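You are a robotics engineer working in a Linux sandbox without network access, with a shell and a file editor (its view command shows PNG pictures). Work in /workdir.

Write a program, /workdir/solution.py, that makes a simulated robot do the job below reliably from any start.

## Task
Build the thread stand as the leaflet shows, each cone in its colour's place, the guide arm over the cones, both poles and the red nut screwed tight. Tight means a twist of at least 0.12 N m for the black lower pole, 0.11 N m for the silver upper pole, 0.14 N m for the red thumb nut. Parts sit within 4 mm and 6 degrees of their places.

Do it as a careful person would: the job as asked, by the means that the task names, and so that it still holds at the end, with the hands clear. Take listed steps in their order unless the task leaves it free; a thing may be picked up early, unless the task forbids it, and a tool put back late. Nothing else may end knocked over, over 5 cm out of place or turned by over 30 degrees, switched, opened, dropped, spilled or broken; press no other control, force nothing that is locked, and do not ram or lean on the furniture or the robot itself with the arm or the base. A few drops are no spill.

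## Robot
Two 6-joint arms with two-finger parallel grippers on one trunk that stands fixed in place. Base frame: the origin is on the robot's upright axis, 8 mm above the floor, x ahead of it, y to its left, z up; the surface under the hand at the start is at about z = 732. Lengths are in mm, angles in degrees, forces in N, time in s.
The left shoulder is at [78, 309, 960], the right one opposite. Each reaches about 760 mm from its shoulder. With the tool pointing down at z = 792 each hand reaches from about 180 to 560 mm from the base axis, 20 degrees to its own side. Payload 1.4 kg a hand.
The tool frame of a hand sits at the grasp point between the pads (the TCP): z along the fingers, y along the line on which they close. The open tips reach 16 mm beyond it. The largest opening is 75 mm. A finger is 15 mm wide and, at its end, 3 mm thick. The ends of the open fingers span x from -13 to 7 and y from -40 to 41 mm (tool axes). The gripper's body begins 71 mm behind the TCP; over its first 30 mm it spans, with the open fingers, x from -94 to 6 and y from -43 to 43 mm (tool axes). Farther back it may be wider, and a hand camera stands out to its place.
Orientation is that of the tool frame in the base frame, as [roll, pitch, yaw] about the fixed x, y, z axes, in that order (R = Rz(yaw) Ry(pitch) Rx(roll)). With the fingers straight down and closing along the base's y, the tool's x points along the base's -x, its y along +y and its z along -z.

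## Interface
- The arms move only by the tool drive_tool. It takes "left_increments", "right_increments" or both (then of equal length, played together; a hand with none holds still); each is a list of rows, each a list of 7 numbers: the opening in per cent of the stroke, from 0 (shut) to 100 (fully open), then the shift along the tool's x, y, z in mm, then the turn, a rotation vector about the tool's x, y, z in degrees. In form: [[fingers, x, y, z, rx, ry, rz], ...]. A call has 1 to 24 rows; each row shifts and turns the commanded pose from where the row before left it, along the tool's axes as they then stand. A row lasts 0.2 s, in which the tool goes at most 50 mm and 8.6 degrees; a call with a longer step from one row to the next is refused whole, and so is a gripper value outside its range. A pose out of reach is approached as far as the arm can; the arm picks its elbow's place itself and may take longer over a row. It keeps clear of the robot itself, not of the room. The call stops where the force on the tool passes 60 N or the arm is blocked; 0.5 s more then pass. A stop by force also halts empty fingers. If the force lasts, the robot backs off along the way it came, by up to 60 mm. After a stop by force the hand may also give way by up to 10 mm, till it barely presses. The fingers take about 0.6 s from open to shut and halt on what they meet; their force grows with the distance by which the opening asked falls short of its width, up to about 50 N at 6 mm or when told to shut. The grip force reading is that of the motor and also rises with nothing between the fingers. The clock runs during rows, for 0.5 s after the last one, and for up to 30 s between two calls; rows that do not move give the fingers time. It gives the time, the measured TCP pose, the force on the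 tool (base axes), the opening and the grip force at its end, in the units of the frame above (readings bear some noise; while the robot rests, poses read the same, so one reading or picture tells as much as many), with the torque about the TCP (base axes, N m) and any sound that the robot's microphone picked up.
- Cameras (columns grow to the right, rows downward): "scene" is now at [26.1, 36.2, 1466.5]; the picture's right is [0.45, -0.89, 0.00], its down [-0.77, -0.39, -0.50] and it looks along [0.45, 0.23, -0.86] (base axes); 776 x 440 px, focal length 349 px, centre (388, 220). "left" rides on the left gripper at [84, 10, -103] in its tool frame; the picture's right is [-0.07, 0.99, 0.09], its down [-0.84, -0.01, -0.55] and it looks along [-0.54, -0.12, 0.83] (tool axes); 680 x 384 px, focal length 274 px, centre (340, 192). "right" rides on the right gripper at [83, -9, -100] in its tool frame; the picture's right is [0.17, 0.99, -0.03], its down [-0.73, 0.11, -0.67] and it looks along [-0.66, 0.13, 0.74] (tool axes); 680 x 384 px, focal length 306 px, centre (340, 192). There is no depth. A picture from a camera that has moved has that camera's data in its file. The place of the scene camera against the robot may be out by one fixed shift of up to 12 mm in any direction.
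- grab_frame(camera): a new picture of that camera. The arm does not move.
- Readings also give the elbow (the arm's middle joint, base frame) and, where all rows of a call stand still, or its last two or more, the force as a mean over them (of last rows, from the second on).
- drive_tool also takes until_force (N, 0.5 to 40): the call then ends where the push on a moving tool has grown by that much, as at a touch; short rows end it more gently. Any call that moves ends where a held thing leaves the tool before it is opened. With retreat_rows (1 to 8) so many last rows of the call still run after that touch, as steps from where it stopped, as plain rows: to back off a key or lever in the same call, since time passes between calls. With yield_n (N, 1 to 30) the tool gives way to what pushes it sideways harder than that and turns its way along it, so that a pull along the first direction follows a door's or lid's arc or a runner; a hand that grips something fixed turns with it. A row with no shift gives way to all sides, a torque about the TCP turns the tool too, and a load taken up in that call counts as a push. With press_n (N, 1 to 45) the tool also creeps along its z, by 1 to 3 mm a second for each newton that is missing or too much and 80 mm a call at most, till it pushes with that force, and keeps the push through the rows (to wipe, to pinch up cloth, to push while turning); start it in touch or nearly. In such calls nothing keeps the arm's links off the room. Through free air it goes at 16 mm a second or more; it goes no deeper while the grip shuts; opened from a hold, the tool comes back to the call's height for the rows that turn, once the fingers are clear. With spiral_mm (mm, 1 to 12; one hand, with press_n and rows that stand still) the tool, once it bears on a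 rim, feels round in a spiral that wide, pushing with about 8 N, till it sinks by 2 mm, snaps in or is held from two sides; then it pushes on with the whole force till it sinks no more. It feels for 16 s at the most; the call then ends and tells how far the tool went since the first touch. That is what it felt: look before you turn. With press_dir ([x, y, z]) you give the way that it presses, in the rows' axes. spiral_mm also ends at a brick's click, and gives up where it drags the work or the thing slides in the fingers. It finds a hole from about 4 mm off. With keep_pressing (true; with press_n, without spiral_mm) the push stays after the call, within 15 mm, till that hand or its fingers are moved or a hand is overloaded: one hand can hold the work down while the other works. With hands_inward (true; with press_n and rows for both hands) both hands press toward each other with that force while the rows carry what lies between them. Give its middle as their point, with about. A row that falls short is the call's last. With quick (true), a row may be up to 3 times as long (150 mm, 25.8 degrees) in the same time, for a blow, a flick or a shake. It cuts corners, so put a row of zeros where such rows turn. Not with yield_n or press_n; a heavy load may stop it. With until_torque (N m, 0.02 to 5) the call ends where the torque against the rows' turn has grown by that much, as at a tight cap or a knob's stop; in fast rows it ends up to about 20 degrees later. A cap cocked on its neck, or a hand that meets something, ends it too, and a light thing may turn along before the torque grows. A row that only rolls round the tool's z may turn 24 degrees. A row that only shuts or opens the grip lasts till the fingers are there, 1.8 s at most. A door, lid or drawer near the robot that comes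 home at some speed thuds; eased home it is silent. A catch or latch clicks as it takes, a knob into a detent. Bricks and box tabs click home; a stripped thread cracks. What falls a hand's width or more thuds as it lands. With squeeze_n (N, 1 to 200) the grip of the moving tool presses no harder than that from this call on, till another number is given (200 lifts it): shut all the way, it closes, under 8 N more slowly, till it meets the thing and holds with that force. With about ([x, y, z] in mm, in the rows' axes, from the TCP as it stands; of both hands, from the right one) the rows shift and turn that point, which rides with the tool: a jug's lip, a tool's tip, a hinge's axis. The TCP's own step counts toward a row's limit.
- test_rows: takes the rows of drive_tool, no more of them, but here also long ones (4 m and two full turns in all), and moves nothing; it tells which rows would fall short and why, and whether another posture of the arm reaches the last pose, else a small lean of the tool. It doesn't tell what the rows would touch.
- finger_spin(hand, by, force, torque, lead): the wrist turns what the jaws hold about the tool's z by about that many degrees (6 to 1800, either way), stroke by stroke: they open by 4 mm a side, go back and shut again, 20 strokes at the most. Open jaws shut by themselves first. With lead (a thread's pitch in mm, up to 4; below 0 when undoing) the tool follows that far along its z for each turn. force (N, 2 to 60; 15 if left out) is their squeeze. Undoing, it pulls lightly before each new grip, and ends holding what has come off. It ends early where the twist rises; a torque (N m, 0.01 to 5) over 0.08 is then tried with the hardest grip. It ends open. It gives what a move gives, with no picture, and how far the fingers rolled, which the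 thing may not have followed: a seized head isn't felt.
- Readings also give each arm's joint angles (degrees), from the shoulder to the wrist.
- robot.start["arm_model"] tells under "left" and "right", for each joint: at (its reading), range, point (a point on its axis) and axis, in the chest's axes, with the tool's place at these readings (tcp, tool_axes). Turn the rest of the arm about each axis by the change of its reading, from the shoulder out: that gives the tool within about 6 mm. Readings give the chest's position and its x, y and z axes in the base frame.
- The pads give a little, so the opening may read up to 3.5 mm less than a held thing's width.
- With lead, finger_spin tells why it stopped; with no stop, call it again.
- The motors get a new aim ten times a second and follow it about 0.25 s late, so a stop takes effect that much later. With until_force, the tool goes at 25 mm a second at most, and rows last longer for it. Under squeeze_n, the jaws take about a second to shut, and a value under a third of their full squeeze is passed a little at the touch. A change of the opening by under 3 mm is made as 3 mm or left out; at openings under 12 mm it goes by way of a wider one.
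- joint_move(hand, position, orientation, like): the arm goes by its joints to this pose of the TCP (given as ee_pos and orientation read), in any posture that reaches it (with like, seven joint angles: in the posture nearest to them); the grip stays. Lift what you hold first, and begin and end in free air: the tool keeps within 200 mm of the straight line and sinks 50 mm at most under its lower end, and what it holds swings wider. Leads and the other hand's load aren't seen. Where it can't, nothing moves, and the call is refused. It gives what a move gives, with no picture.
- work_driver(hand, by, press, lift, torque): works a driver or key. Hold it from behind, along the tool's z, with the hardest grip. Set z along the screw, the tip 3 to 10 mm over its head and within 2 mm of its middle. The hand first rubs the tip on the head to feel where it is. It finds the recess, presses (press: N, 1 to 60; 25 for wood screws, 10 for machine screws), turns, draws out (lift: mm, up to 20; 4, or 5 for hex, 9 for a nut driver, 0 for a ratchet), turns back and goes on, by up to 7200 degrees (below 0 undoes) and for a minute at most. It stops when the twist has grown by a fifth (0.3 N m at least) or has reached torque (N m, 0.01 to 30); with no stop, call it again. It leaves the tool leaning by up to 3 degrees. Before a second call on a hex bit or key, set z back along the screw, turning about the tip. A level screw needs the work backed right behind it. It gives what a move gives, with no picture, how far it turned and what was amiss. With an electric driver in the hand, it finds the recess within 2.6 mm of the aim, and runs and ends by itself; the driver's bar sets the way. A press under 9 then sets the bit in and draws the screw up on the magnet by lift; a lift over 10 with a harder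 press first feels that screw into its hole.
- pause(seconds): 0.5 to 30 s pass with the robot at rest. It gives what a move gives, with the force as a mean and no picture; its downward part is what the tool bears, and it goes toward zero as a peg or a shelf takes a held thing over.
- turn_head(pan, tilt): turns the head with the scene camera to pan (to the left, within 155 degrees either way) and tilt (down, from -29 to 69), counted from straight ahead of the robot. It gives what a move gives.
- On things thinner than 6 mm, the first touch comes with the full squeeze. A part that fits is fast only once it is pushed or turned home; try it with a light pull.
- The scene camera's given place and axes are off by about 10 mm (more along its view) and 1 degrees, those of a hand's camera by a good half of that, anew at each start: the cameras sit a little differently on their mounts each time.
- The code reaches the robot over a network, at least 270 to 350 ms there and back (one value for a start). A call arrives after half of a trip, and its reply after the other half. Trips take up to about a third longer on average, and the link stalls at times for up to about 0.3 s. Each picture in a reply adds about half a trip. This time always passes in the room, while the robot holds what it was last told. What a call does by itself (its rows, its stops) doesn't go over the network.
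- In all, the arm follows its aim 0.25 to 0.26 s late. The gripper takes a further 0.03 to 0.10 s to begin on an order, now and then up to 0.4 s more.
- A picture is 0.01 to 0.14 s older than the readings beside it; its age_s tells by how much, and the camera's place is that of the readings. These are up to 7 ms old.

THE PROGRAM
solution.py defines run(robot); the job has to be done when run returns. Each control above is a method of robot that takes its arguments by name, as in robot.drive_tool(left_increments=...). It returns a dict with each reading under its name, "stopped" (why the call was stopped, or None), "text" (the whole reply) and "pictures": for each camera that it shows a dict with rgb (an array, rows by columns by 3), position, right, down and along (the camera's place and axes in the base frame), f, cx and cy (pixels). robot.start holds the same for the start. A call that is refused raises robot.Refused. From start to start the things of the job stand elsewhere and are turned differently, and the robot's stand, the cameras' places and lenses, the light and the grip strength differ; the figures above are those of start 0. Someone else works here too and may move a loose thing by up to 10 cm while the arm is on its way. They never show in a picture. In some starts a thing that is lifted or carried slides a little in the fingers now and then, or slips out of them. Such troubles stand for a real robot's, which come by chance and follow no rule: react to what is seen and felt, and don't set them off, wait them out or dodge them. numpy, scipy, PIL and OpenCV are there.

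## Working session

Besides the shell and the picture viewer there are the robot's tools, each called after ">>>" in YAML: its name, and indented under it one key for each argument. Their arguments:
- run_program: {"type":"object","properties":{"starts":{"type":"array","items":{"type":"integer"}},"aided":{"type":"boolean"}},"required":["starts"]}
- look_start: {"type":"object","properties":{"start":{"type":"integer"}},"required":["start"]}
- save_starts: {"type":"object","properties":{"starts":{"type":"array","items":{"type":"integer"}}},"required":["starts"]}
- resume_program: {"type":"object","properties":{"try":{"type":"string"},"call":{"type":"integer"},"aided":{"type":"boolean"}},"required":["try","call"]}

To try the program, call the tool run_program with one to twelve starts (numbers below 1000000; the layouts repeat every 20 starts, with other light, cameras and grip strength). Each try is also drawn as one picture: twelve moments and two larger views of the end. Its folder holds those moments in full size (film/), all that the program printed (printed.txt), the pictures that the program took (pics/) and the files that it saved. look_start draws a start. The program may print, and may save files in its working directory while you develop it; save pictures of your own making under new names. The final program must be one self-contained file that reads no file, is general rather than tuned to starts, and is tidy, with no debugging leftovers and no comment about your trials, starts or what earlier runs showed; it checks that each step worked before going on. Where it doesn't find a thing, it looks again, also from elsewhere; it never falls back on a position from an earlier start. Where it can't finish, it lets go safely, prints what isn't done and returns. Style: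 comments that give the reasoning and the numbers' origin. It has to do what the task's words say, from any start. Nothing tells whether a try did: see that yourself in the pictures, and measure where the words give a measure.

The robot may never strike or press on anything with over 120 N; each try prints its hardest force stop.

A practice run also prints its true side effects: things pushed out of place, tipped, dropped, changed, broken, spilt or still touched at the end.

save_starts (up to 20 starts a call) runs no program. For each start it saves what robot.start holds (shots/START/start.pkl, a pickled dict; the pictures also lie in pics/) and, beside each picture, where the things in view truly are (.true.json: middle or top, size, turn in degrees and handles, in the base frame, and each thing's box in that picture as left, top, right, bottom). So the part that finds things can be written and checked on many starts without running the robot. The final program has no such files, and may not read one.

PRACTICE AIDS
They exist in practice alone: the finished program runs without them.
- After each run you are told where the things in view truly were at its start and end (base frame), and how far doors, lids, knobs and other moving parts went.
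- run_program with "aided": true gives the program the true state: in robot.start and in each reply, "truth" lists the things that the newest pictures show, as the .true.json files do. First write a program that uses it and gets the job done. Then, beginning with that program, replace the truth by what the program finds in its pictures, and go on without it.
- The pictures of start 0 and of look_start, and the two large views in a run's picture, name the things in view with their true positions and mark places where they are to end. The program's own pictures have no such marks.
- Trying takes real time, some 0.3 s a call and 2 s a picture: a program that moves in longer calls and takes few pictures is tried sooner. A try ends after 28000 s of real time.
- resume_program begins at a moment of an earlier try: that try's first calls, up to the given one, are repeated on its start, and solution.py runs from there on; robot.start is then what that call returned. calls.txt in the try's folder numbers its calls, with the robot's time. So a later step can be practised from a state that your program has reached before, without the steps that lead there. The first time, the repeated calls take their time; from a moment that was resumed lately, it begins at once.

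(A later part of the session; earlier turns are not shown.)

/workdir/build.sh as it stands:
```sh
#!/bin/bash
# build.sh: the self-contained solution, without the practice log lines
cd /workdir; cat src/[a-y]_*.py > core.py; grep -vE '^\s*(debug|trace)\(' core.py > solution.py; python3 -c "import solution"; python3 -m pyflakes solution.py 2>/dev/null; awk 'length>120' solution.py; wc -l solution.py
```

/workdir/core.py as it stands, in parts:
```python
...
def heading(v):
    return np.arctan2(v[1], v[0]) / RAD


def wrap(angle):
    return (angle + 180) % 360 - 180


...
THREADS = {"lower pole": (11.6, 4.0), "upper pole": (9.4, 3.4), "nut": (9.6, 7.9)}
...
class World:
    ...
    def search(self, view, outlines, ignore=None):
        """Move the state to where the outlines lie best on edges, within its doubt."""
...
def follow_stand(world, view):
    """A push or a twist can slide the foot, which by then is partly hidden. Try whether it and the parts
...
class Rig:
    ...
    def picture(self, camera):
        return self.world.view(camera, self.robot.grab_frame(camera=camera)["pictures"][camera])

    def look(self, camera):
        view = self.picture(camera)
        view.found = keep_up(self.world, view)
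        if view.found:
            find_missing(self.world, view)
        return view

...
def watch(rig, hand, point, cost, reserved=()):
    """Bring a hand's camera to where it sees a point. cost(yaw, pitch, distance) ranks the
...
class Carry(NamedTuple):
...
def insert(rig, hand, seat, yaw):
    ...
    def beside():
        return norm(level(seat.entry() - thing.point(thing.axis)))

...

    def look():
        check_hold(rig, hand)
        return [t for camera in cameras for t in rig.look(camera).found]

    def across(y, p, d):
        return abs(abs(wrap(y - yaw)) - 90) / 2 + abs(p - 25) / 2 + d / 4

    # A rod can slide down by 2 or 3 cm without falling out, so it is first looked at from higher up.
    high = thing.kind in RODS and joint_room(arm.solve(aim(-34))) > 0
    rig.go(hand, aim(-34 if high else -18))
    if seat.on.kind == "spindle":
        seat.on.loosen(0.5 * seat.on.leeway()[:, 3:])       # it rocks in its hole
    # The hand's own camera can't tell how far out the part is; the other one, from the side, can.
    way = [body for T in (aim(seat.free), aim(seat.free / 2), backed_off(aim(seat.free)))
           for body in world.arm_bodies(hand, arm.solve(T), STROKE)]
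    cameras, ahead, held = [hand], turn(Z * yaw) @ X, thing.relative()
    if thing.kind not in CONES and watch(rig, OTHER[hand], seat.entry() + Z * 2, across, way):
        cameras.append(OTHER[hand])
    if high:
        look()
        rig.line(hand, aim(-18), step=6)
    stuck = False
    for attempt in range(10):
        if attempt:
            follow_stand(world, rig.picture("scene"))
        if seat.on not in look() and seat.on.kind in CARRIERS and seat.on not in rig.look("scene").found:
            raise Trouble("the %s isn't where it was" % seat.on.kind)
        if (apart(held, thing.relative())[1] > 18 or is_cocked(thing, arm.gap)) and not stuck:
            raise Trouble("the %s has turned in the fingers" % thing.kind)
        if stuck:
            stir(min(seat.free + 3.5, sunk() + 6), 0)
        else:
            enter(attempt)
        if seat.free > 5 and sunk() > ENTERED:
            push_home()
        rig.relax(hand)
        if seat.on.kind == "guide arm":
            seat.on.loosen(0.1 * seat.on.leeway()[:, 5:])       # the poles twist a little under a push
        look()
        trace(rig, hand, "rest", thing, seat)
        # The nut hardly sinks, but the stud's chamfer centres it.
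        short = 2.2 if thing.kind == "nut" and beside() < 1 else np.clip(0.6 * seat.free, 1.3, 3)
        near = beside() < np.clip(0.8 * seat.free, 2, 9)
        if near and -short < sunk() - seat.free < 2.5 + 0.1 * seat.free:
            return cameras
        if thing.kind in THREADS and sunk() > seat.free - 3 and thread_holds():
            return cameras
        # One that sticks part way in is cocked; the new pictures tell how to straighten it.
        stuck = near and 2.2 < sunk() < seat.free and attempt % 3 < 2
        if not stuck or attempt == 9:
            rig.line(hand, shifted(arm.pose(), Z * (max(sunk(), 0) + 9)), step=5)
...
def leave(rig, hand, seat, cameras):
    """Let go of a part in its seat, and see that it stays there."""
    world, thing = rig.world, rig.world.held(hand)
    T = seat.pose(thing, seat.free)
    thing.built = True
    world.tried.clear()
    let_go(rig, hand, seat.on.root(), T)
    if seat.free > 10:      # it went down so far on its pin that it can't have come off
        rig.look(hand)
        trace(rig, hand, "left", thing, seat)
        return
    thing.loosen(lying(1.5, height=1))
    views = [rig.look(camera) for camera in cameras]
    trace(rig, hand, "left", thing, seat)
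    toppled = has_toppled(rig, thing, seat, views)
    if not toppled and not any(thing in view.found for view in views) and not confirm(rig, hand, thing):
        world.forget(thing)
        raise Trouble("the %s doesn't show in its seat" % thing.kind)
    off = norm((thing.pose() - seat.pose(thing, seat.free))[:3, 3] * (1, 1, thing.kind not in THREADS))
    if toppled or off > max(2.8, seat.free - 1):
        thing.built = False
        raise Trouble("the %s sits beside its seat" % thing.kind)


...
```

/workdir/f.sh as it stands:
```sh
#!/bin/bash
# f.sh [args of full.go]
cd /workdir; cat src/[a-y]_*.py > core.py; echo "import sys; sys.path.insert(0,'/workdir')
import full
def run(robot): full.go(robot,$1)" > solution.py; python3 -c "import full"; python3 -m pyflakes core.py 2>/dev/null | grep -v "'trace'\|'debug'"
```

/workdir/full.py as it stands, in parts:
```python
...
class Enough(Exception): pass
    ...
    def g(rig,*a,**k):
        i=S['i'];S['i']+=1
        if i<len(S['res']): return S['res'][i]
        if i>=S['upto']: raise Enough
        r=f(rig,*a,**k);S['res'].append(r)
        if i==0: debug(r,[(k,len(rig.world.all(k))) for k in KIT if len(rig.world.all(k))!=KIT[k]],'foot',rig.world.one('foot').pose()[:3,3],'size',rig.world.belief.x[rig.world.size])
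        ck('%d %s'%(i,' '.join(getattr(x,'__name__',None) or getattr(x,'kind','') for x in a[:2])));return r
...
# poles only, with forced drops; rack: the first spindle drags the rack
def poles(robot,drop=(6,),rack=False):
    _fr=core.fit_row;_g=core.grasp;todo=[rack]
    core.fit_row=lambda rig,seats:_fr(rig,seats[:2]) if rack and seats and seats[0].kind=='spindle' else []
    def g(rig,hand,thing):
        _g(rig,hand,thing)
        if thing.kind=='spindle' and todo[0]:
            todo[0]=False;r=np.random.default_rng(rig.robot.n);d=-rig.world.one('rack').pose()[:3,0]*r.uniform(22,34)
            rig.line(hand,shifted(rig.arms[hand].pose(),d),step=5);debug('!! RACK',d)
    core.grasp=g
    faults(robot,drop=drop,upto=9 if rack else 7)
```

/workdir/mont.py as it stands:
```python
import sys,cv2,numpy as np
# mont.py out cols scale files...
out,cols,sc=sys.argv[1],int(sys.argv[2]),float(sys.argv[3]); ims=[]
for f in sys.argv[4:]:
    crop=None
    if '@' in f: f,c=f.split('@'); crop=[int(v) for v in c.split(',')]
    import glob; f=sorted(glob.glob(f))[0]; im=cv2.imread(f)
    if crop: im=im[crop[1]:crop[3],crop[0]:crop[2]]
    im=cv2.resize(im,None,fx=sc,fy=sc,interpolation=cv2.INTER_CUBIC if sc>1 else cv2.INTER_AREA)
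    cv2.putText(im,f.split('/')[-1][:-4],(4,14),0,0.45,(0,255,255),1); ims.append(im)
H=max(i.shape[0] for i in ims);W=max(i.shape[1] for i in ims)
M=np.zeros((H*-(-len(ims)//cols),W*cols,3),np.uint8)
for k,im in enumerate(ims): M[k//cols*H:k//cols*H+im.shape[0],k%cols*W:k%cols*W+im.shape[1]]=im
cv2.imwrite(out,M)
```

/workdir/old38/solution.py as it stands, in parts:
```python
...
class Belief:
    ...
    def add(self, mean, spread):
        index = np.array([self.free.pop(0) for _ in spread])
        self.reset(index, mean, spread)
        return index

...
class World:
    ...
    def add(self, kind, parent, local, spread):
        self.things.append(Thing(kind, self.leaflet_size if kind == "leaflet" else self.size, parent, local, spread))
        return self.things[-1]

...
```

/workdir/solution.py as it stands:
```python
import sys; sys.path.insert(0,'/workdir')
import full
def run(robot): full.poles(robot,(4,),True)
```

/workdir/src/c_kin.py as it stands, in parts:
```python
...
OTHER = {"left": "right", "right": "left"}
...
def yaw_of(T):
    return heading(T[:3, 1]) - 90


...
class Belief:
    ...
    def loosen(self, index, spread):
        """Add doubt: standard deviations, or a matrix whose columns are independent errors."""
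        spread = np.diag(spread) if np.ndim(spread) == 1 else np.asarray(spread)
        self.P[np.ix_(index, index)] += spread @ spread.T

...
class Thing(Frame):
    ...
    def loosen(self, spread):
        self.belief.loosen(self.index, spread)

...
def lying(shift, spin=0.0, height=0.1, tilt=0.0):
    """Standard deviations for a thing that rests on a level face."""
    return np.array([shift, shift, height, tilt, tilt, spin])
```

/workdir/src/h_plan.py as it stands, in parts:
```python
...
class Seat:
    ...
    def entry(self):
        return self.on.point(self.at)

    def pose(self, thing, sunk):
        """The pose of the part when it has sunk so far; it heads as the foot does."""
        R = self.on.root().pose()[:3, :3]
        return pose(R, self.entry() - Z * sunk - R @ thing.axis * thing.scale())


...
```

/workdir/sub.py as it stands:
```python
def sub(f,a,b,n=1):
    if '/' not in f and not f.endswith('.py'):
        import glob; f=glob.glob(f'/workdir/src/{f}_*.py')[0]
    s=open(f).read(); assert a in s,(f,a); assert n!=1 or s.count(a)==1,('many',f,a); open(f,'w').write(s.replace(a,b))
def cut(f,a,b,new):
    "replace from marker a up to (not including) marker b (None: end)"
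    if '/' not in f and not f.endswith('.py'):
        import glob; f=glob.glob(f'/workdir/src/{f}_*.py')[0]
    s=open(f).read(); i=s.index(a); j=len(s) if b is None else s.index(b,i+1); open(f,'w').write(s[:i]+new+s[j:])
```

View /workdir/m.png

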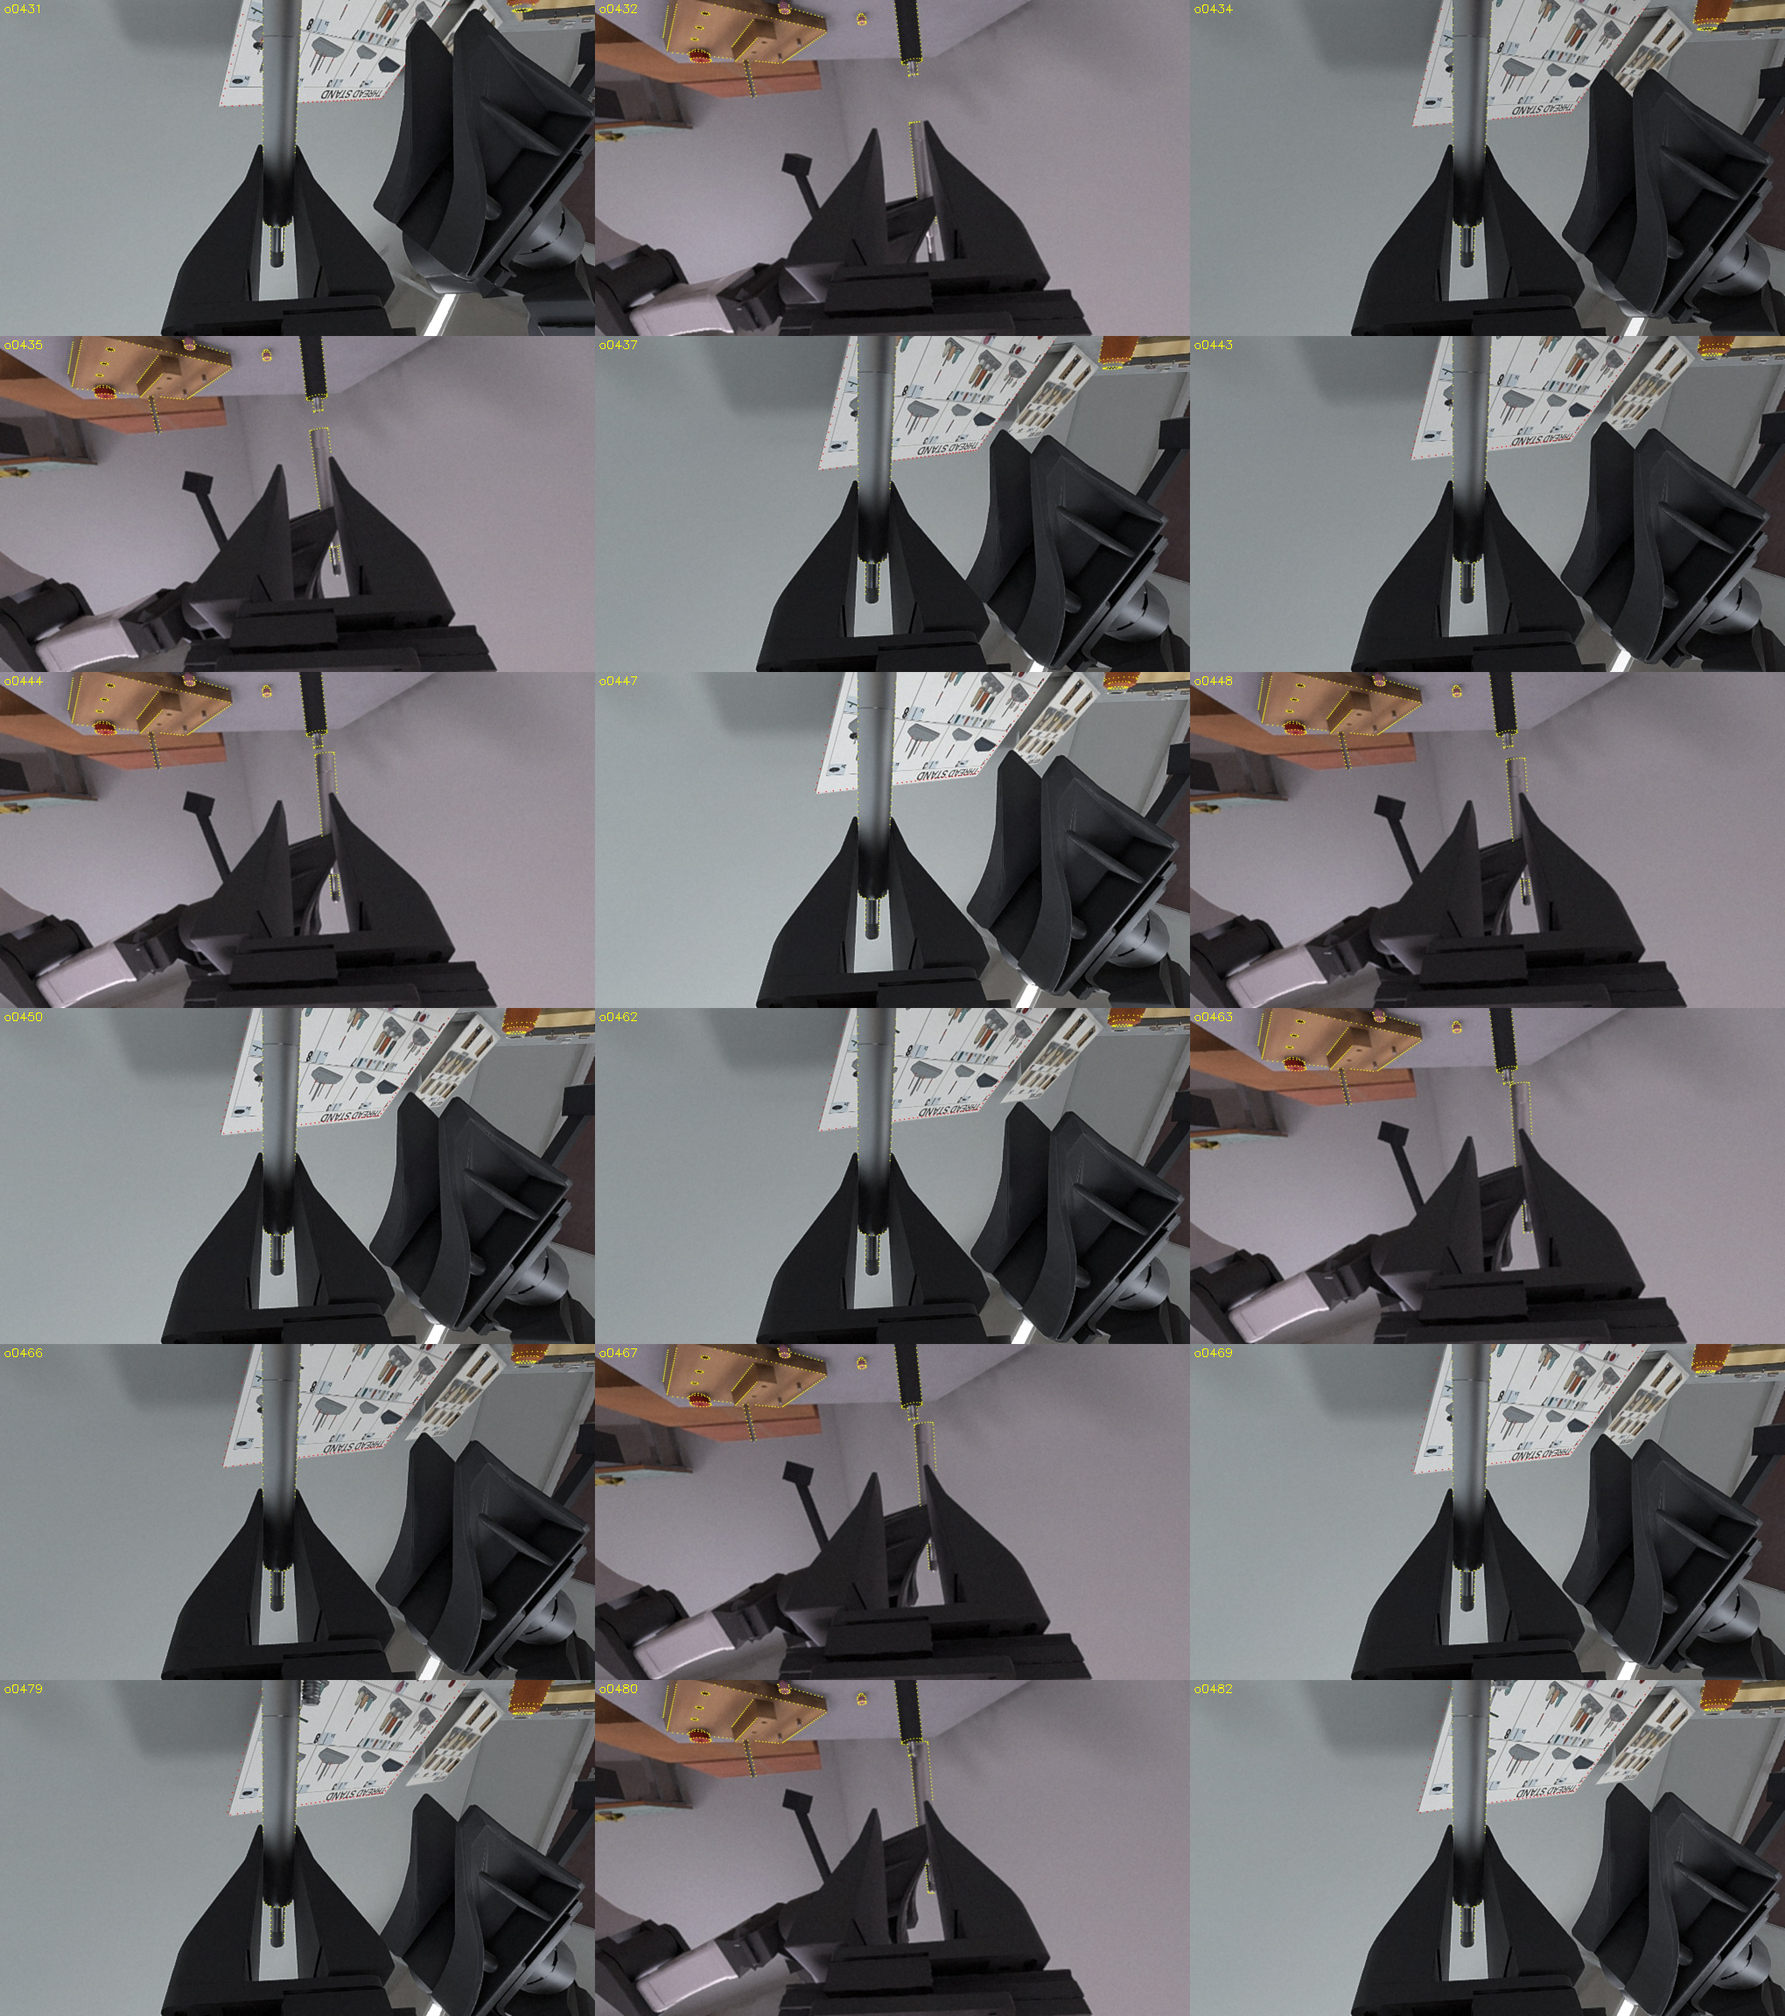

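```bash
cd /workdir && python3 - <<'E'
import glob,re,collections
R=collections.defaultdict(list)
for f in sorted(glob.glob('runs/*/d/out.txt')):
    last=None;n=0;hold=''
    for l in open(f):
        if ' rest [' in l: last=l.split('rest')[1].split('F')[0].strip();n+=1
        m=re.search(r"pitch=(\d+)",l)
        if m and 'strokes' not in l: hold=m.group(1)
        m=re.search(r'== done \d+ fit_part (.*) t=',l)
        if m: R[m.group(1)].append((f[5:17],n,hold,last))
        if '== done' in l: n=0
for k in ('upper pole','lower pole'):
    print(k)
    for r in R[k]: print('  ',*r)
for k in R: print(k,[r[1] for r in R[k]])
E
```

```text
upper pole
   037_start462 1 60 [ 0.33  0.05 -6.36] m 0.90
   037_start471 2 51 [ 0.61 -0.02 -6.93] m 0.89
   037_start478 1 36 [ 0.47 -0.1  -6.38] m 1.00
   037_start487 1 51 [-0.12  0.49 -6.21] m 0.90
   037_start514 1 45 [ 0.1   0.02 -5.81] m 0.68
   037_start515 1 72 [ 0.14  0.06 -7.16] m 0.97
   040_start504 1 45 [ 0.35 -0.18 -5.51] m 1.00
   040_start510 1 36 [-0.07  0.25 -6.82] m 0.87
   040_start535 1 56 [ 0.05  0.02 -7.7 ] m 0.93
   040_start537 1 51 [-0.06  0.08 -6.57] m 0.91
   041_start541 1 36 [ 0.78  0.16 -4.1 ] m 0.93
   041_start545 1 45 [-0.31 -0.02 -5.98] m 0.98
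   041_start548 1 78 [ 0.31  1.47 -6.24] m 0.98
   041_start551 1 42 [ 0.47 -0.01 -7.63] m 0.95
   042_start535 1 72 [ 0.56 -0.2  -6.76] m 0.91
   042_start541 1 48 [ 0.3   0.29 -6.41] m 0.88
   042_start545 3 45 [ 0.07  0.06 -6.16] m 1.00
   042_start555 10 48 [ 0.08 -0.76 -6.57] m 0.91
lower pole
   037_start462 1 36 [ 0.89  0.4  -7.36] m 0.99
   037_start471 1 42 [-0.27  0.27 -7.81] m 1.00
   037_start478 1 36 [ 0.84 -0.35 -7.74] m 0.99
   037_start487 1 66 [ 0.1  -0.14 -8.8 ] m 0.87
   037_start514 1 66 [ 1.06  1.25 -7.99] m 0.91
   037_start515 1 60 [ 0.05  0.2  -8.4 ] m 0.99
   040_start502 1 36 [-0.18 -0.05 -7.27] m 0.98
   040_start504 1 42 [ 0.19 -0.05 -6.38] m 0.99
   040_start510 1 60 [ 0.22 -0.06 -8.19] m 0.93
   040_start535 1 60 [-0.12  0.36 -8.55] m 0.99
   040_start537 1 48 [ 0.38  0.04 -7.22] m 0.97
   040_start538 2 36 [ 0.18 -0.07 -7.26] m 0.99
   041_start541 4 66 [-0.   -0.14 -6.67] m 0.97
   041_start543 1 84 [ 0.71 -2.73 -8.94] m 0.90
   041_start545 1 84 [-0.04 -0.12 -6.94] m 0.98
   041_start548 1 45 [-0.05 -0.01 -7.94] m 0.96
   041_start551 1 66 [ 0.29 -0.37 -7.56] m 0.98
   041_start552 2 72 [-2.49 -0.61 -7.88] m 0.99
   042_start535 1 56 [ 0.28 -0.07 -8.74] m 0.99
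   042_start541 1 72 [ 0.01 -0.62 -7.03] m 0.97
   042_start545 1 36 [ 0.38 -0.21 -7.71] m 0.99
   042_start555 1 48 [-0.09  0.07 -8.52] m 0.99
lower pole [1, 1, 1, 1, 1, 1, 1, 1, 1, 1, 1, 2, 4, 1, 1, 1, 1, 2, 1, 1, 1, 1]
upper pole [1, 2, 1, 1, 1, 1, 1, 1, 1, 1, 1, 1, 1, 1, 1, 1, 3, 10]
guide arm [1, 1, 1, 1, 1, 1]
nut [1, 2, 1, 1, 2, 2]
eyelet [1, 1, 2, 2, 1, 1, 2, 2, 4, 1, 3, 1, 1, 1, 2, 2, 2]
spindle [6, 1, 7, 1, 2, 1, 1, 4]
```

```bash
cd /workdir && cat > p2.py <<'E'
from sub import *
sub('i','''        return abs(abs(wrap(y - yaw)) - 90) / 2 + abs(p - 25) / 2 + d / 4

''','''        return abs(abs(wrap(y - yaw)) - 90) / 2 + abs(p - 25) / 2 + d / 4

''')
cut('i','    def across(y, p, d):','    # A rod can slide down by 2 or 3','''    def watch_across(line_of_sight):
        """Bring the other camera to where it sees the seat at right angles to some heading."""
        return watch(rig, OTHER[hand], seat.entry() + Z * 2,
                     lambda y, p, d: abs(abs(wrap(y - line_of_sight)) - 90) / 2 + abs(p - 25) / 2 + d / 4, way)

''')
sub('i','''and watch(rig, OTHER[hand], seat.entry() + Z * 2, across, way):''','''and watch_across(yaw):''')
sub('i','''            follow_stand(world, rig.picture("scene"))
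        if seat.on not in look()''','''            follow_stand(world, rig.picture("scene"))
        # With a flat grip, the hand's own camera may not see the seat at all; then a third side has to tell.
        if attempt > 1 and not stuck and len(cameras) > 1 and watch_across(yaw_of(rig.arms[OTHER[hand]].pose())):
            rig.look(OTHER[hand])
            watch_across(yaw)
        if seat.on not in look()''')
sub('i','''near = beside() < np.clip(0.8 * seat.free, 2, 9)''','''near = beside() < np.clip(0.8 * seat.free, 2, 3 if thing.kind in THREADS else 9)''')
sub('i','''    if seat.free > 10:      # it went''','''    if seat.free > 20:      # it went''')
sub('i','''    thing.loosen(lying(1.5, height=1))
    views =''','''    if thing.kind != "spindle":     # that one is either in its hole or has fallen over
        thing.loosen(lying(1.5, height=1))
    views =''')
E
python3 p2.py; ./f.sh; grep -n "class Seat" -A32 src/h_plan.py; grep -n "def leeway" -A25 src/c_kin.py; grep -n "def has_colour" -A14 src/*.py
```

```text
54:class Seat:
55-    """Where a part goes: its axis meets the point `at` of the thing `on`, and from there it sinks
56-    by depth, the last mm of that (thread) by being screwed."""
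57-
58-    def __init__(self, kind, on, at, depth, thread=0.0):
59-        self.kind, self.on, self.at = kind, on, at
60-        self.depth, self.free = depth * on.scale(), (depth - thread) * on.scale()
61-        self.friction = [0.08]      # N m that the arm reads while the part turns freely
62-
63-    def entry(self):
64-        return self.on.point(self.at)
65-
66-    def pose(self, thing, sunk):
67-        """The pose of the part when it has sunk so far; it heads as the foot does."""
68-        R = self.on.root().pose()[:3, :3]
69-        return pose(R, self.entry() - Z * sunk - R @ thing.axis * thing.scale())
70-
71-
72-def backed_off(T):
73-    """Where the hand waits before it takes a part and after it has let go."""
74-    return shifted(T, Z * 12 - 45 * T[:3, 2])
75-
76-
77-def access_cost(room, T, gap, lift, limit=np.inf):
78-    """How awkward it is to reach a tool pose from behind and to go straight up from it; inf if it can't be
79-    done or is above limit. A stretched arm strays, so a straight elbow counts."""
80-    arm, poses = room.arm, [backed_off(T), T, shifted(T, Z * lift)]
81-    cost = abs(wrap(yaw_of(T) - heading(T[:3, 3] - arm.root))) / 4
82-    q = arm.solve(T) if cost < limit else None
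83-    if joint_room(q) < 0:
84-        return np.inf
85-    least = min(joint_room(q), *(joint_room(arm.solve(P)) for P in poses[::2]))
86-    cost += 1.2 * max(0, 15 - least) + 0.6 * max(0, 60 - q[2])
306:    def leeway(self):
307-        """How it may have moved unnoticed. In a hand it slides down or pivots between the pads;
308-        on a pin or in a hole it rocks. The guide arm swings and droops, but keeps its height, as a tight part does."""
309-        if isinstance(self.parent, Arm):
310-            slide = np.r_[3 * self.parent.pose()[2, :3], 0, 0, 0]
311-            return np.c_[self.doubt(Z * 8, (1.2, 0.2, 1.2), (0.5, 4, 0.5)), slide]
312-        if isinstance(self.parent, Thing):
313-            pivot = apply(self.relative(), self.axis)
314-            if self.kind == "guide arm":
315-                return self.doubt(pivot, (0.5, 0.5, 0.2), (1.5, 0.5, 5))
316-            return self.doubt(pivot, (0.5, 0.5, 1.5 if self.twist is None else 0.1), (1.5, 1.5, 0))
317-        return np.diag(lying(3, 4 * (self.spread()[5] > 0)))
318-
319-    def spread(self):
320-        return np.sqrt(np.maximum(self.belief.P[self.index, self.index], 0))
321-
322-
323-class Finger:
324-    """Rides on the tool; its outline in a picture shows where the camera sits on the hand."""
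325-    size, kind = None, "finger"
326-
327-    def __init__(self, arm, side):
328-        self.arm, self.side, self.shape, self.twists = arm, side, FINGERS[side], arm.twists
329-
330-    def pose(self):
331-        return self.arm.pose() @ pose(p=Y * self.side * self.arm.gap / 2)
src/e_find.py:132:def has_colour(world, view, thing):
src/e_find.py-133-    """Whether the picture has the thing's colour where the thing is believed to show."""
src/e_find.py-134-    if thing.kind == "centre" and thing.parent is world.table and tilt_of(thing.pose()) < 5:
src/e_find.py-135-        return centre_contrast(world, view, thing.point(ring(2, thing.shape.high[2], 6))).max() > 0.02
src/e_find.py-136-    P = thing.point(thing.shape.cloud[::len(thing.shape.cloud) // 300 + 1])
src/e_find.py-137-    uv = view.project(P)
src/e_find.py-138-    seen = view.inside(uv) & world.visible(P, view.camera.pose()[:3, 3], world.blockers(), thing)
src/e_find.py-139-    pixels = pixels_of(view, uv[seen])
src/e_find.py-140-    if not seen.any():
src/e_find.py-141-        return True
src/e_find.py-142-    if thing.kind in COLOURS:
src/e_find.py-143-        return colour_mask(world, view, thing.kind)[pixels].mean() > 0.3
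src/e_find.py-144-    if is_fallen_rod(thing.kind, thing.pose()):
src/e_find.py-145-        gleam = cv2.dilate(colour_mask(world, view, thing.kind).astype(np.uint8), np.ones((9, 9), np.uint8))
src/e_find.py-146-        return gleam[pixels].mean() > 0.3
```

```bash
cd /workdir && sed -i 's/def poles(robot,drop=(6,),rack=False):/def poles(robot,drop=(6,),rack=False,path=None):/; s/faults(robot,drop=drop,upto=9 if rack else 7)/faults(robot,drop=drop,upto=9 if rack else 7,path=path)/' full.py && cp runs/042_start555/d/ck_406.pkl /tmp/ck_406.pkl; ./f.sh; sed -i "s#full.go(robot,)#full.poles(robot,(),True,'/workdir/runs/042_start555/d/ck_406.pkl')#" solution.py; cat solution.py; sed -n 404,408p runs/042_start555/calls.txt | cut -c1-100
```

```text
import sys; sys.path.insert(0,'/workdir')
import full
def run(robot): full.poles(robot,(),True,'/workdir/runs/042_start555/d/ck_406.pkl')
404 747.6 s drive_tool
405 750.0 s drive_tool
406 750.4 s grab_frame
407 755.7 s drive_tool
408 761.5 s drive_tool
```

>>> resume_program:
  try: "042_start555"
  call: 406

```text
start 555: the program ran to its end; ended at 850 s after 46 calls; force stops 0; side effects: none; picture: runs/043_start555/film.png
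truly, at the start (base frame, mm): steel spindle middle [500.0, -165.0, 810.0], turned -109.0 degrees; black cone dish middle [540.0, 399.0, 757.0], turned -123.0 degrees; white cone centre middle [415.0, 352.0, 763.0], turned 101.0 degrees; teal thread cone middle [401.0, 579.0, 802.0], turned 87.0 degrees; steel spindle middle [478.0, -209.0, 810.0], turned -40.0 degrees; black cone dish middle [504.0, 548.0, 757.0], turned -85.0 degrees; white cone centre middle [639.0, 342.0, 763.0], turned -108.0 degrees; orange thread cone middle [627.0, 649.0, 802.0], turned -81.0 degrees; steel spindle middle [456.0, -252.0, 810.0], turned -169.0 degrees; black cone dish middle [623.0, 522.0, 757.0], turned -100.0 degrees; white cone centre middle [675.0, -25.0, 763.0], turned -13.0 degrees; cream thread cone middle [395.0, 449.0, 802.0], turned 155.0 degrees; green guide arm middle [387.0, 153.0, 758.0], turned -95.0 degrees; pink thread eyelet middle [383.0, -31.0, 755.0], turned 106.0 degrees; pink thread eyelet middle [666.0, -161.0, 755.0], turned 121.0 degrees; pink thread eyelet middle [538.0, -133.0, 755.0], turned 84.0 degrees
truly, at the end (base frame, mm): steel spindle middle [587.0, 199.0, 806.0], turned -74.0 degrees; black cone dish middle [540.0, 399.0, 757.0], turned -123.0 degrees; white cone centre middle [415.0, 352.0, 763.0], turned 101.0 degrees; teal thread cone middle [401.0, 579.0, 802.0], turned 87.0 degrees; steel spindle middle [555.0, 119.0, 806.0], turned -11.0 degrees; black cone dish middle [504.0, 548.0, 757.0], turned -85.0 degrees; white cone centre middle [639.0, 342.0, 763.0], turned -108.0 degrees; orange thread cone middle [627.0, 649.0, 802.0], turned -81.0 degrees; steel spindle middle [457.0, -242.0, 810.0], turned -169.0 degrees;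 black cone dish middle [623.0, 522.0, 757.0], turned -100.0 degrees; white cone centre middle [675.0, -25.0, 763.0], turned -13.0 degrees; cream thread cone middle [395.0, 449.0, 802.0], turned 155.0 degrees; green guide arm middle [387.0, 153.0, 758.0], turned -95.0 degrees; pink thread eyelet middle [383.0, -31.0, 755.0], turned 106.0 degrees; pink thread eyelet middle [666.0, -161.0, 755.0], turned 121.0 degrees; pink thread eyelet middle [540.0, -129.0, 755.0], turned 85.0 degrees
```

```bash
cd /workdir && cut -c1-130 runs/043_start555/d/out.txt
```

```text
410   twin 0.57>0.99 9.3 mm 0.3 deg
410 refit nut 11.7 mm 0.0 deg 0.52>0.97
416  rod 0.32
416 examined upper pole 0.81 [ 507.48 -262.2   833.39] (array([ 502.  , -277.46,  831.92]), 0) False
416 upper pole [ 501.85 -277.46  767.92] 25 Hold(hand='right', height=70, bite=11, pitch=72, side=None) True
422   approach -0.5
438    hover [-0.73  0.02  2.87] m 1.00 F [5.5, 4.0, -1.1] 14.8
439    lower 6 [-0.81  1.24 -1.99] m 1.00 F [2.1, 1.6, 1.3] 14.8
440    stir 6 [-3.35  0.81 -5.95] m 1.00 F [1.5, 0.6, -0.6] 14.8
441    lower 10 [-2.65  1.13 -7.25] m 1.00 F [-12.1, -8.8, -0.1] 14.8
444 refit lower pole 0.9 mm 1.3 deg 0.19>0.88
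444    rest [ 1.09  2.16 -6.61] m 1.00 F [-12.4, -8.5, -4.1] 14.8
448    left [-0.38 -3.7  -5.07] m 0.98 F [5.7, 4.0, 1.1] 32.8
448 == done 8 fit_part upper pole t=835 real 92 cpu 13
452 == done end t=849 real 101 cpu 13
```

```bash
cd /workdir && sed -i 's/if attempt > 1 and not stuck/if attempt > -1 and not stuck/' core.py && grep -c "attempt > -1" core.py
```

```text
1
```

>>> resume_program:
  try: "042_start555"
  call: 406

```text
start 555: the program ran to its end; ended at 919 s after 104 calls; force stops 0; side effects: none; picture: runs/044_start555/film.png
truly, at the start (base frame, mm): steel spindle middle [500.0, -165.0, 810.0], turned -109.0 degrees; black cone dish middle [540.0, 399.0, 757.0], turned -123.0 degrees; white cone centre middle [415.0, 352.0, 763.0], turned 101.0 degrees; teal thread cone middle [401.0, 579.0, 802.0], turned 87.0 degrees; steel spindle middle [478.0, -209.0, 810.0], turned -40.0 degrees; black cone dish middle [504.0, 548.0, 757.0], turned -85.0 degrees; white cone centre middle [639.0, 342.0, 763.0], turned -108.0 degrees; orange thread cone middle [627.0, 649.0, 802.0], turned -81.0 degrees; steel spindle middle [456.0, -252.0, 810.0], turned -169.0 degrees; black cone dish middle [623.0, 522.0, 757.0], turned -100.0 degrees; white cone centre middle [675.0, -25.0, 763.0], turned -13.0 degrees; cream thread cone middle [395.0, 449.0, 802.0], turned 155.0 degrees; green guide arm middle [387.0, 153.0, 758.0], turned -95.0 degrees; pink thread eyelet middle [383.0, -31.0, 755.0], turned 106.0 degrees; pink thread eyelet middle [666.0, -161.0, 755.0], turned 121.0 degrees; pink thread eyelet middle [538.0, -133.0, 755.0], turned 84.0 degrees
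truly, at the end (base frame, mm): steel spindle middle [587.0, 201.0, 806.0], turned -73.0 degrees; black cone dish middle [540.0, 399.0, 757.0], turned -123.0 degrees; white cone centre middle [415.0, 352.0, 763.0], turned 101.0 degrees; teal thread cone middle [401.0, 579.0, 802.0], turned 87.0 degrees; steel spindle middle [558.0, 120.0, 806.0], turned -10.0 degrees; black cone dish middle [504.0, 548.0, 757.0], turned -85.0 degrees; white cone centre middle [639.0, 342.0, 763.0], turned -108.0 degrees; orange thread cone middle [627.0, 649.0, 802.0], turned -81.0 degrees; steel spindle middle [457.0, -242.0, 810.0], turned -169.0 degrees; black cone dish middle [623.0, 522.0, 757.0], turned -100.0 degrees; white cone centre middle [675.0, -25.0, 763.0], turned -13.0 degrees; cream thread cone middle [395.0, 449.0, 802.0], turned 155.0 degrees; green guide arm middle [387.0, 153.0, 758.0], turned -95.0 degrees; pink thread eyelet middle [383.0, -31.0, 755.0], turned 106.0 degrees; pink thread eyelet middle [666.0, -161.0, 755.0], turned 121.0 degrees; pink thread eyelet middle [540.0, -129.0, 755.0], turned 85.0 degrees
```

```bash
cd /workdir && cut -c1-130 runs/044_start555/d/out.txt | tail -n +5; D=runs/044_start555/d; python3 mont.py m.png 3 0.5 $(ls $D/o04[34]*.jpg | sed -n 3,8p)
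```

```text
430 refit upper pole 1.1 mm 0.3 deg 0.74>0.89
437    hover [0.1  0.1  3.73] m 0.96 F [-9.1, -6.1, -2.1] 14.6
438    lower 6 [ 0.43  0.61 -4.79] m 0.96 F [-1.0, 0.0, 1.5] 14.6
439    lower 10 [ 0.5  -0.36 -7.77] m 0.96 F [-0.5, 0.0, 6.0] 14.6
442 refit lower pole 0.8 mm 0.9 deg 0.06>0.98
442    rest [ 0.17  3.48 -6.19] m 0.92 F [-1.8, -1.1, 0.9] 14.6
445    pulled [-0.28  5.39 -3.53] m 0.97 F [3.0, 1.0, -1.6] 14.6
453 refit upper pole 2.9 mm 0.0 deg 0.78>0.94
463    hover [-1.86  0.27  0.31] m 0.93 F [0.3, 1.0, -0.3] 14.6
464    lower 6 [ 0.59  1.43 -0.61] m 0.93 F [1.1, 0.5, 1.4] 14.6
465    stir 6 [ 1.22  0.39 -0.46] m 0.93 F [6.0, 3.2, 2.0] 14.6
467 refit upper pole 3.6 mm 1.2 deg 0.80>0.95
468    rest [2.84 0.87 2.3 ] m 0.93 F [2.2, 1.2, -1.3] 14.6
475 refit upper pole 4.6 mm 2.5 deg 0.47>0.81
480    hover [-0.94 -0.55  2.23] m 0.96 F [1.0, 0.5, 1.0] 14.6
481    lower 6 [ 1.59  0.4  -1.78] m 0.96 F [1.0, -0.8, 1.8] 14.6
482    stir 6 [ 2.88  0.91 -1.02] m 0.96 F [8.0, 4.7, 3.0] 14.6
485    rest [ 5.98 -0.56  1.31] m 0.95 F [-4.7, -3.2, -0.8] 14.6
489 refit upper pole 2.8 mm 1.1 deg 0.50>0.93
492 refit upper pole 1.5 mm 0.6 deg 0.59>0.91
497    hover [-1.49  0.12  2.43] m 1.00 F [0.9, 0.0, -0.6] 14.6
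498    lower 6 [-0.96  1.86 -5.42] m 1.00 F [-3.5, -3.1, -0.3] 14.6
499    lower 10 [-0.28  0.43 -7.73] m 1.00 F [5.8, 3.8, 4.6] 14.6
502    rest [ 0.68  2.63 -6.89] m 0.94 F [6.8, 3.7, 3.0] 14.6
506    left [ 0.24  0.55 -6.63] m 1.00 F [6.0, 4.4, -0.4] 32.5
506 == done 8 fit_part upper pole t=905 real 186 cpu 16
510 == done end t=919 real 194 cpu 17
```

View /workdir/m.png

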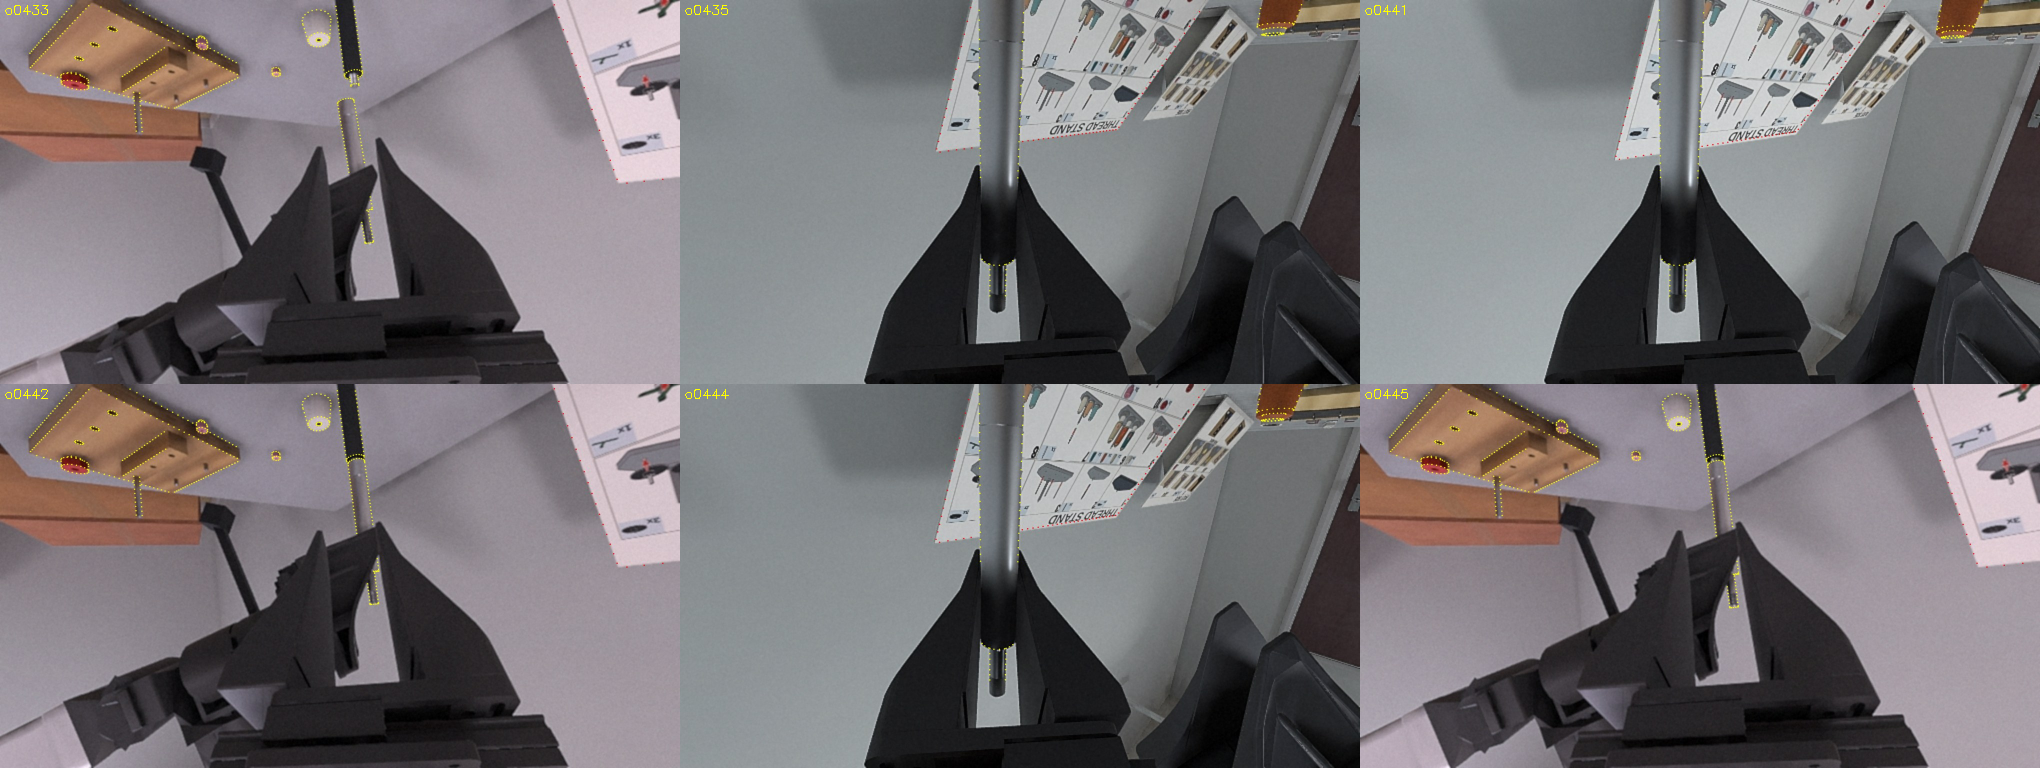

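```bash
cd /workdir && python3 - <<'E'
from sub import *
sub('i','''np.clip(0.8 * seat.free, 2, 3 if thing.kind in THREADS else 9)''','''np.clip(0.8 * seat.free, 2, 9)''')
E
./build.sh; cat > lint.py <<'E'
import ast,symtable,builtins,re,sys
src=open('solution.py').read();top=symtable.symtable(src,'s','exec');tree=ast.parse(src)
defined={s.get_name() for s in top.get_symbols() if s.is_assigned() or s.is_imported() or s.is_namespace()}
used=set()
def walk(t):
    kids=t.get_children()
    def free(t): return {s.get_name() for s in t.get_symbols() if s.is_free()}|{n for k in t.get_children() for n in free(k)}
    inner={n for k in kids for n in free(k)}
    for s in t.get_symbols():
        n=s.get_name()
        if s.is_referenced() and (s.is_global() or t is top):
            used.add(n)
            if n not in defined and not hasattr(builtins,n): print('undefined',n,t.get_name())
        if t.get_type()=='function' and s.is_local() and not s.is_referenced() and n not in inner and n not in('_','self','.0'): print('unused local',n,'in',t.get_name(),t.get_lineno())
    for k in kids: walk(k)
walk(top);print('unused globals',sorted(defined-used-{'run'}))
attrs={n.attr for n in ast.walk(tree) if isinstance(n,ast.Attribute) and isinstance(n.ctx,ast.Load)}
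for c in tree.body:
    if isinstance(c,ast.ClassDef):
        for f in c.body:
            if isinstance(f,ast.FunctionDef) and f.name not in attrs and not f.name.startswith('__'): print('unused method',c.name,f.name)
print('unread attrs',sorted({n.attr for n in ast.walk(tree) if isinstance(n,ast.Attribute) and isinstance(n.ctx,ast.Store)}-attrs))
E
python3 lint.py; grep -nE "debug|trace|open\(|truth|pickle|imwrite|[Ss]tart [0-9]|trial[s ]|earlier run|practice" solution.py
```

```text
3035 solution.py
unused local z0 in slab 167
unused local z1 in slab 167
unused local step in __init__ 179
unused local P in distance 189
unused local trim in rim 219
unused local a in rim 219
unused local b in rim 219
unused local strength in edge_maps 712
unused local c in edge_maps 712
unused local s in edge_maps 712
unused local line in nearest_edges 725
unused local beside in nearest_edges 725
unused local gap in hand_bodies 763
unused local kind in all 817
unused local C in predict 876
unused local V in predict 876
unused local accept in fit 946
unused local hand in fit_fingers 967
unused local maps in rod_merits 1312
unused local side in rod_merits 1312
unused local way in rod_merits 1312
unused local middle in bed_heights 1325
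unused local others in likeliest_rod 1337
unused local thing in shot_of 1376
unused local vague in find_one 1461
unused local printed in read_colour_order 1513
unused local tool in around 1730
unused local opening in rows 1835
unused local options in free_poses 2254
unused local wish in free_poses 2254
unused local world in table_stops 2272
unused local thing in table_stops 2272
unused local only in table_stops 2272
unused local reserved in table_stops 2272
unused local world in plan_pinch 2327
unused local rooms in plan_pinch 2327
unused local T in plan_pinch 2327
unused local T in stir 2496
unused local T in twist 2645
unused local origin in draw_foot_closer 2836
unused local others in draw_foot_closer 2836
unused local foot in stand_before 2865
unused local rig in fit_row 2975
unused local parts in fit_row 2975
unused local rest in on_spindles 2982
unused globals ['finger_shape']
unread attrs []
1536:    trials = [trial(world, view, kind, pose(p=rack.point([x, 63, RACK_TOP])), lying(11), others) for x in (-43, 43)]
1537:    support, T = max(trials, key=lambda result: result[0])
```

```bash
cd /workdir && cat > lint.py <<'E'
import ast,builtins,dis,types
src=open('solution.py').read();tree=ast.parse(src)
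import solution
def codes(c):
    yield c
    for k in c.co_consts:
        if isinstance(k,types.CodeType): yield from codes(k)
for c in codes(compile(src,'s','exec')):
    for i in dis.get_instructions(c):
        if i.opname=='LOAD_GLOBAL' and not hasattr(solution,i.argval) and not hasattr(builtins,i.argval): print('undefined',i.argval,c.co_name)
loads=lambda t:{n.id for n in ast.walk(t) if isinstance(n,ast.Name) and isinstance(n.ctx,ast.Load)}
print('unused globals',sorted(n for n in vars(solution) if not n.startswith('__') and n not in loads(tree)|{'run'}))
for f in ast.walk(tree):
    if isinstance(f,ast.FunctionDef):
        st={n.id for n in ast.walk(f) if isinstance(n,ast.Name) and isinstance(n.ctx,ast.Store)}|{a.arg for a in f.args.args}|{g.name for g in f.body if isinstance(g,ast.FunctionDef)}
        u=st-loads(f)-{'_','self'}
        if u: print('unused',u,'in',f.name,f.lineno)
E
python3 lint.py; cp -r src src_bak12; mkdir -p new45; cp solution.py new45/; rm -rf runs/040_* runs/041_* runs/037_*; df -h /workdir | tail -1
```

```text
unused globals []
/dev/vda        252G   11G   72G  13% /
```

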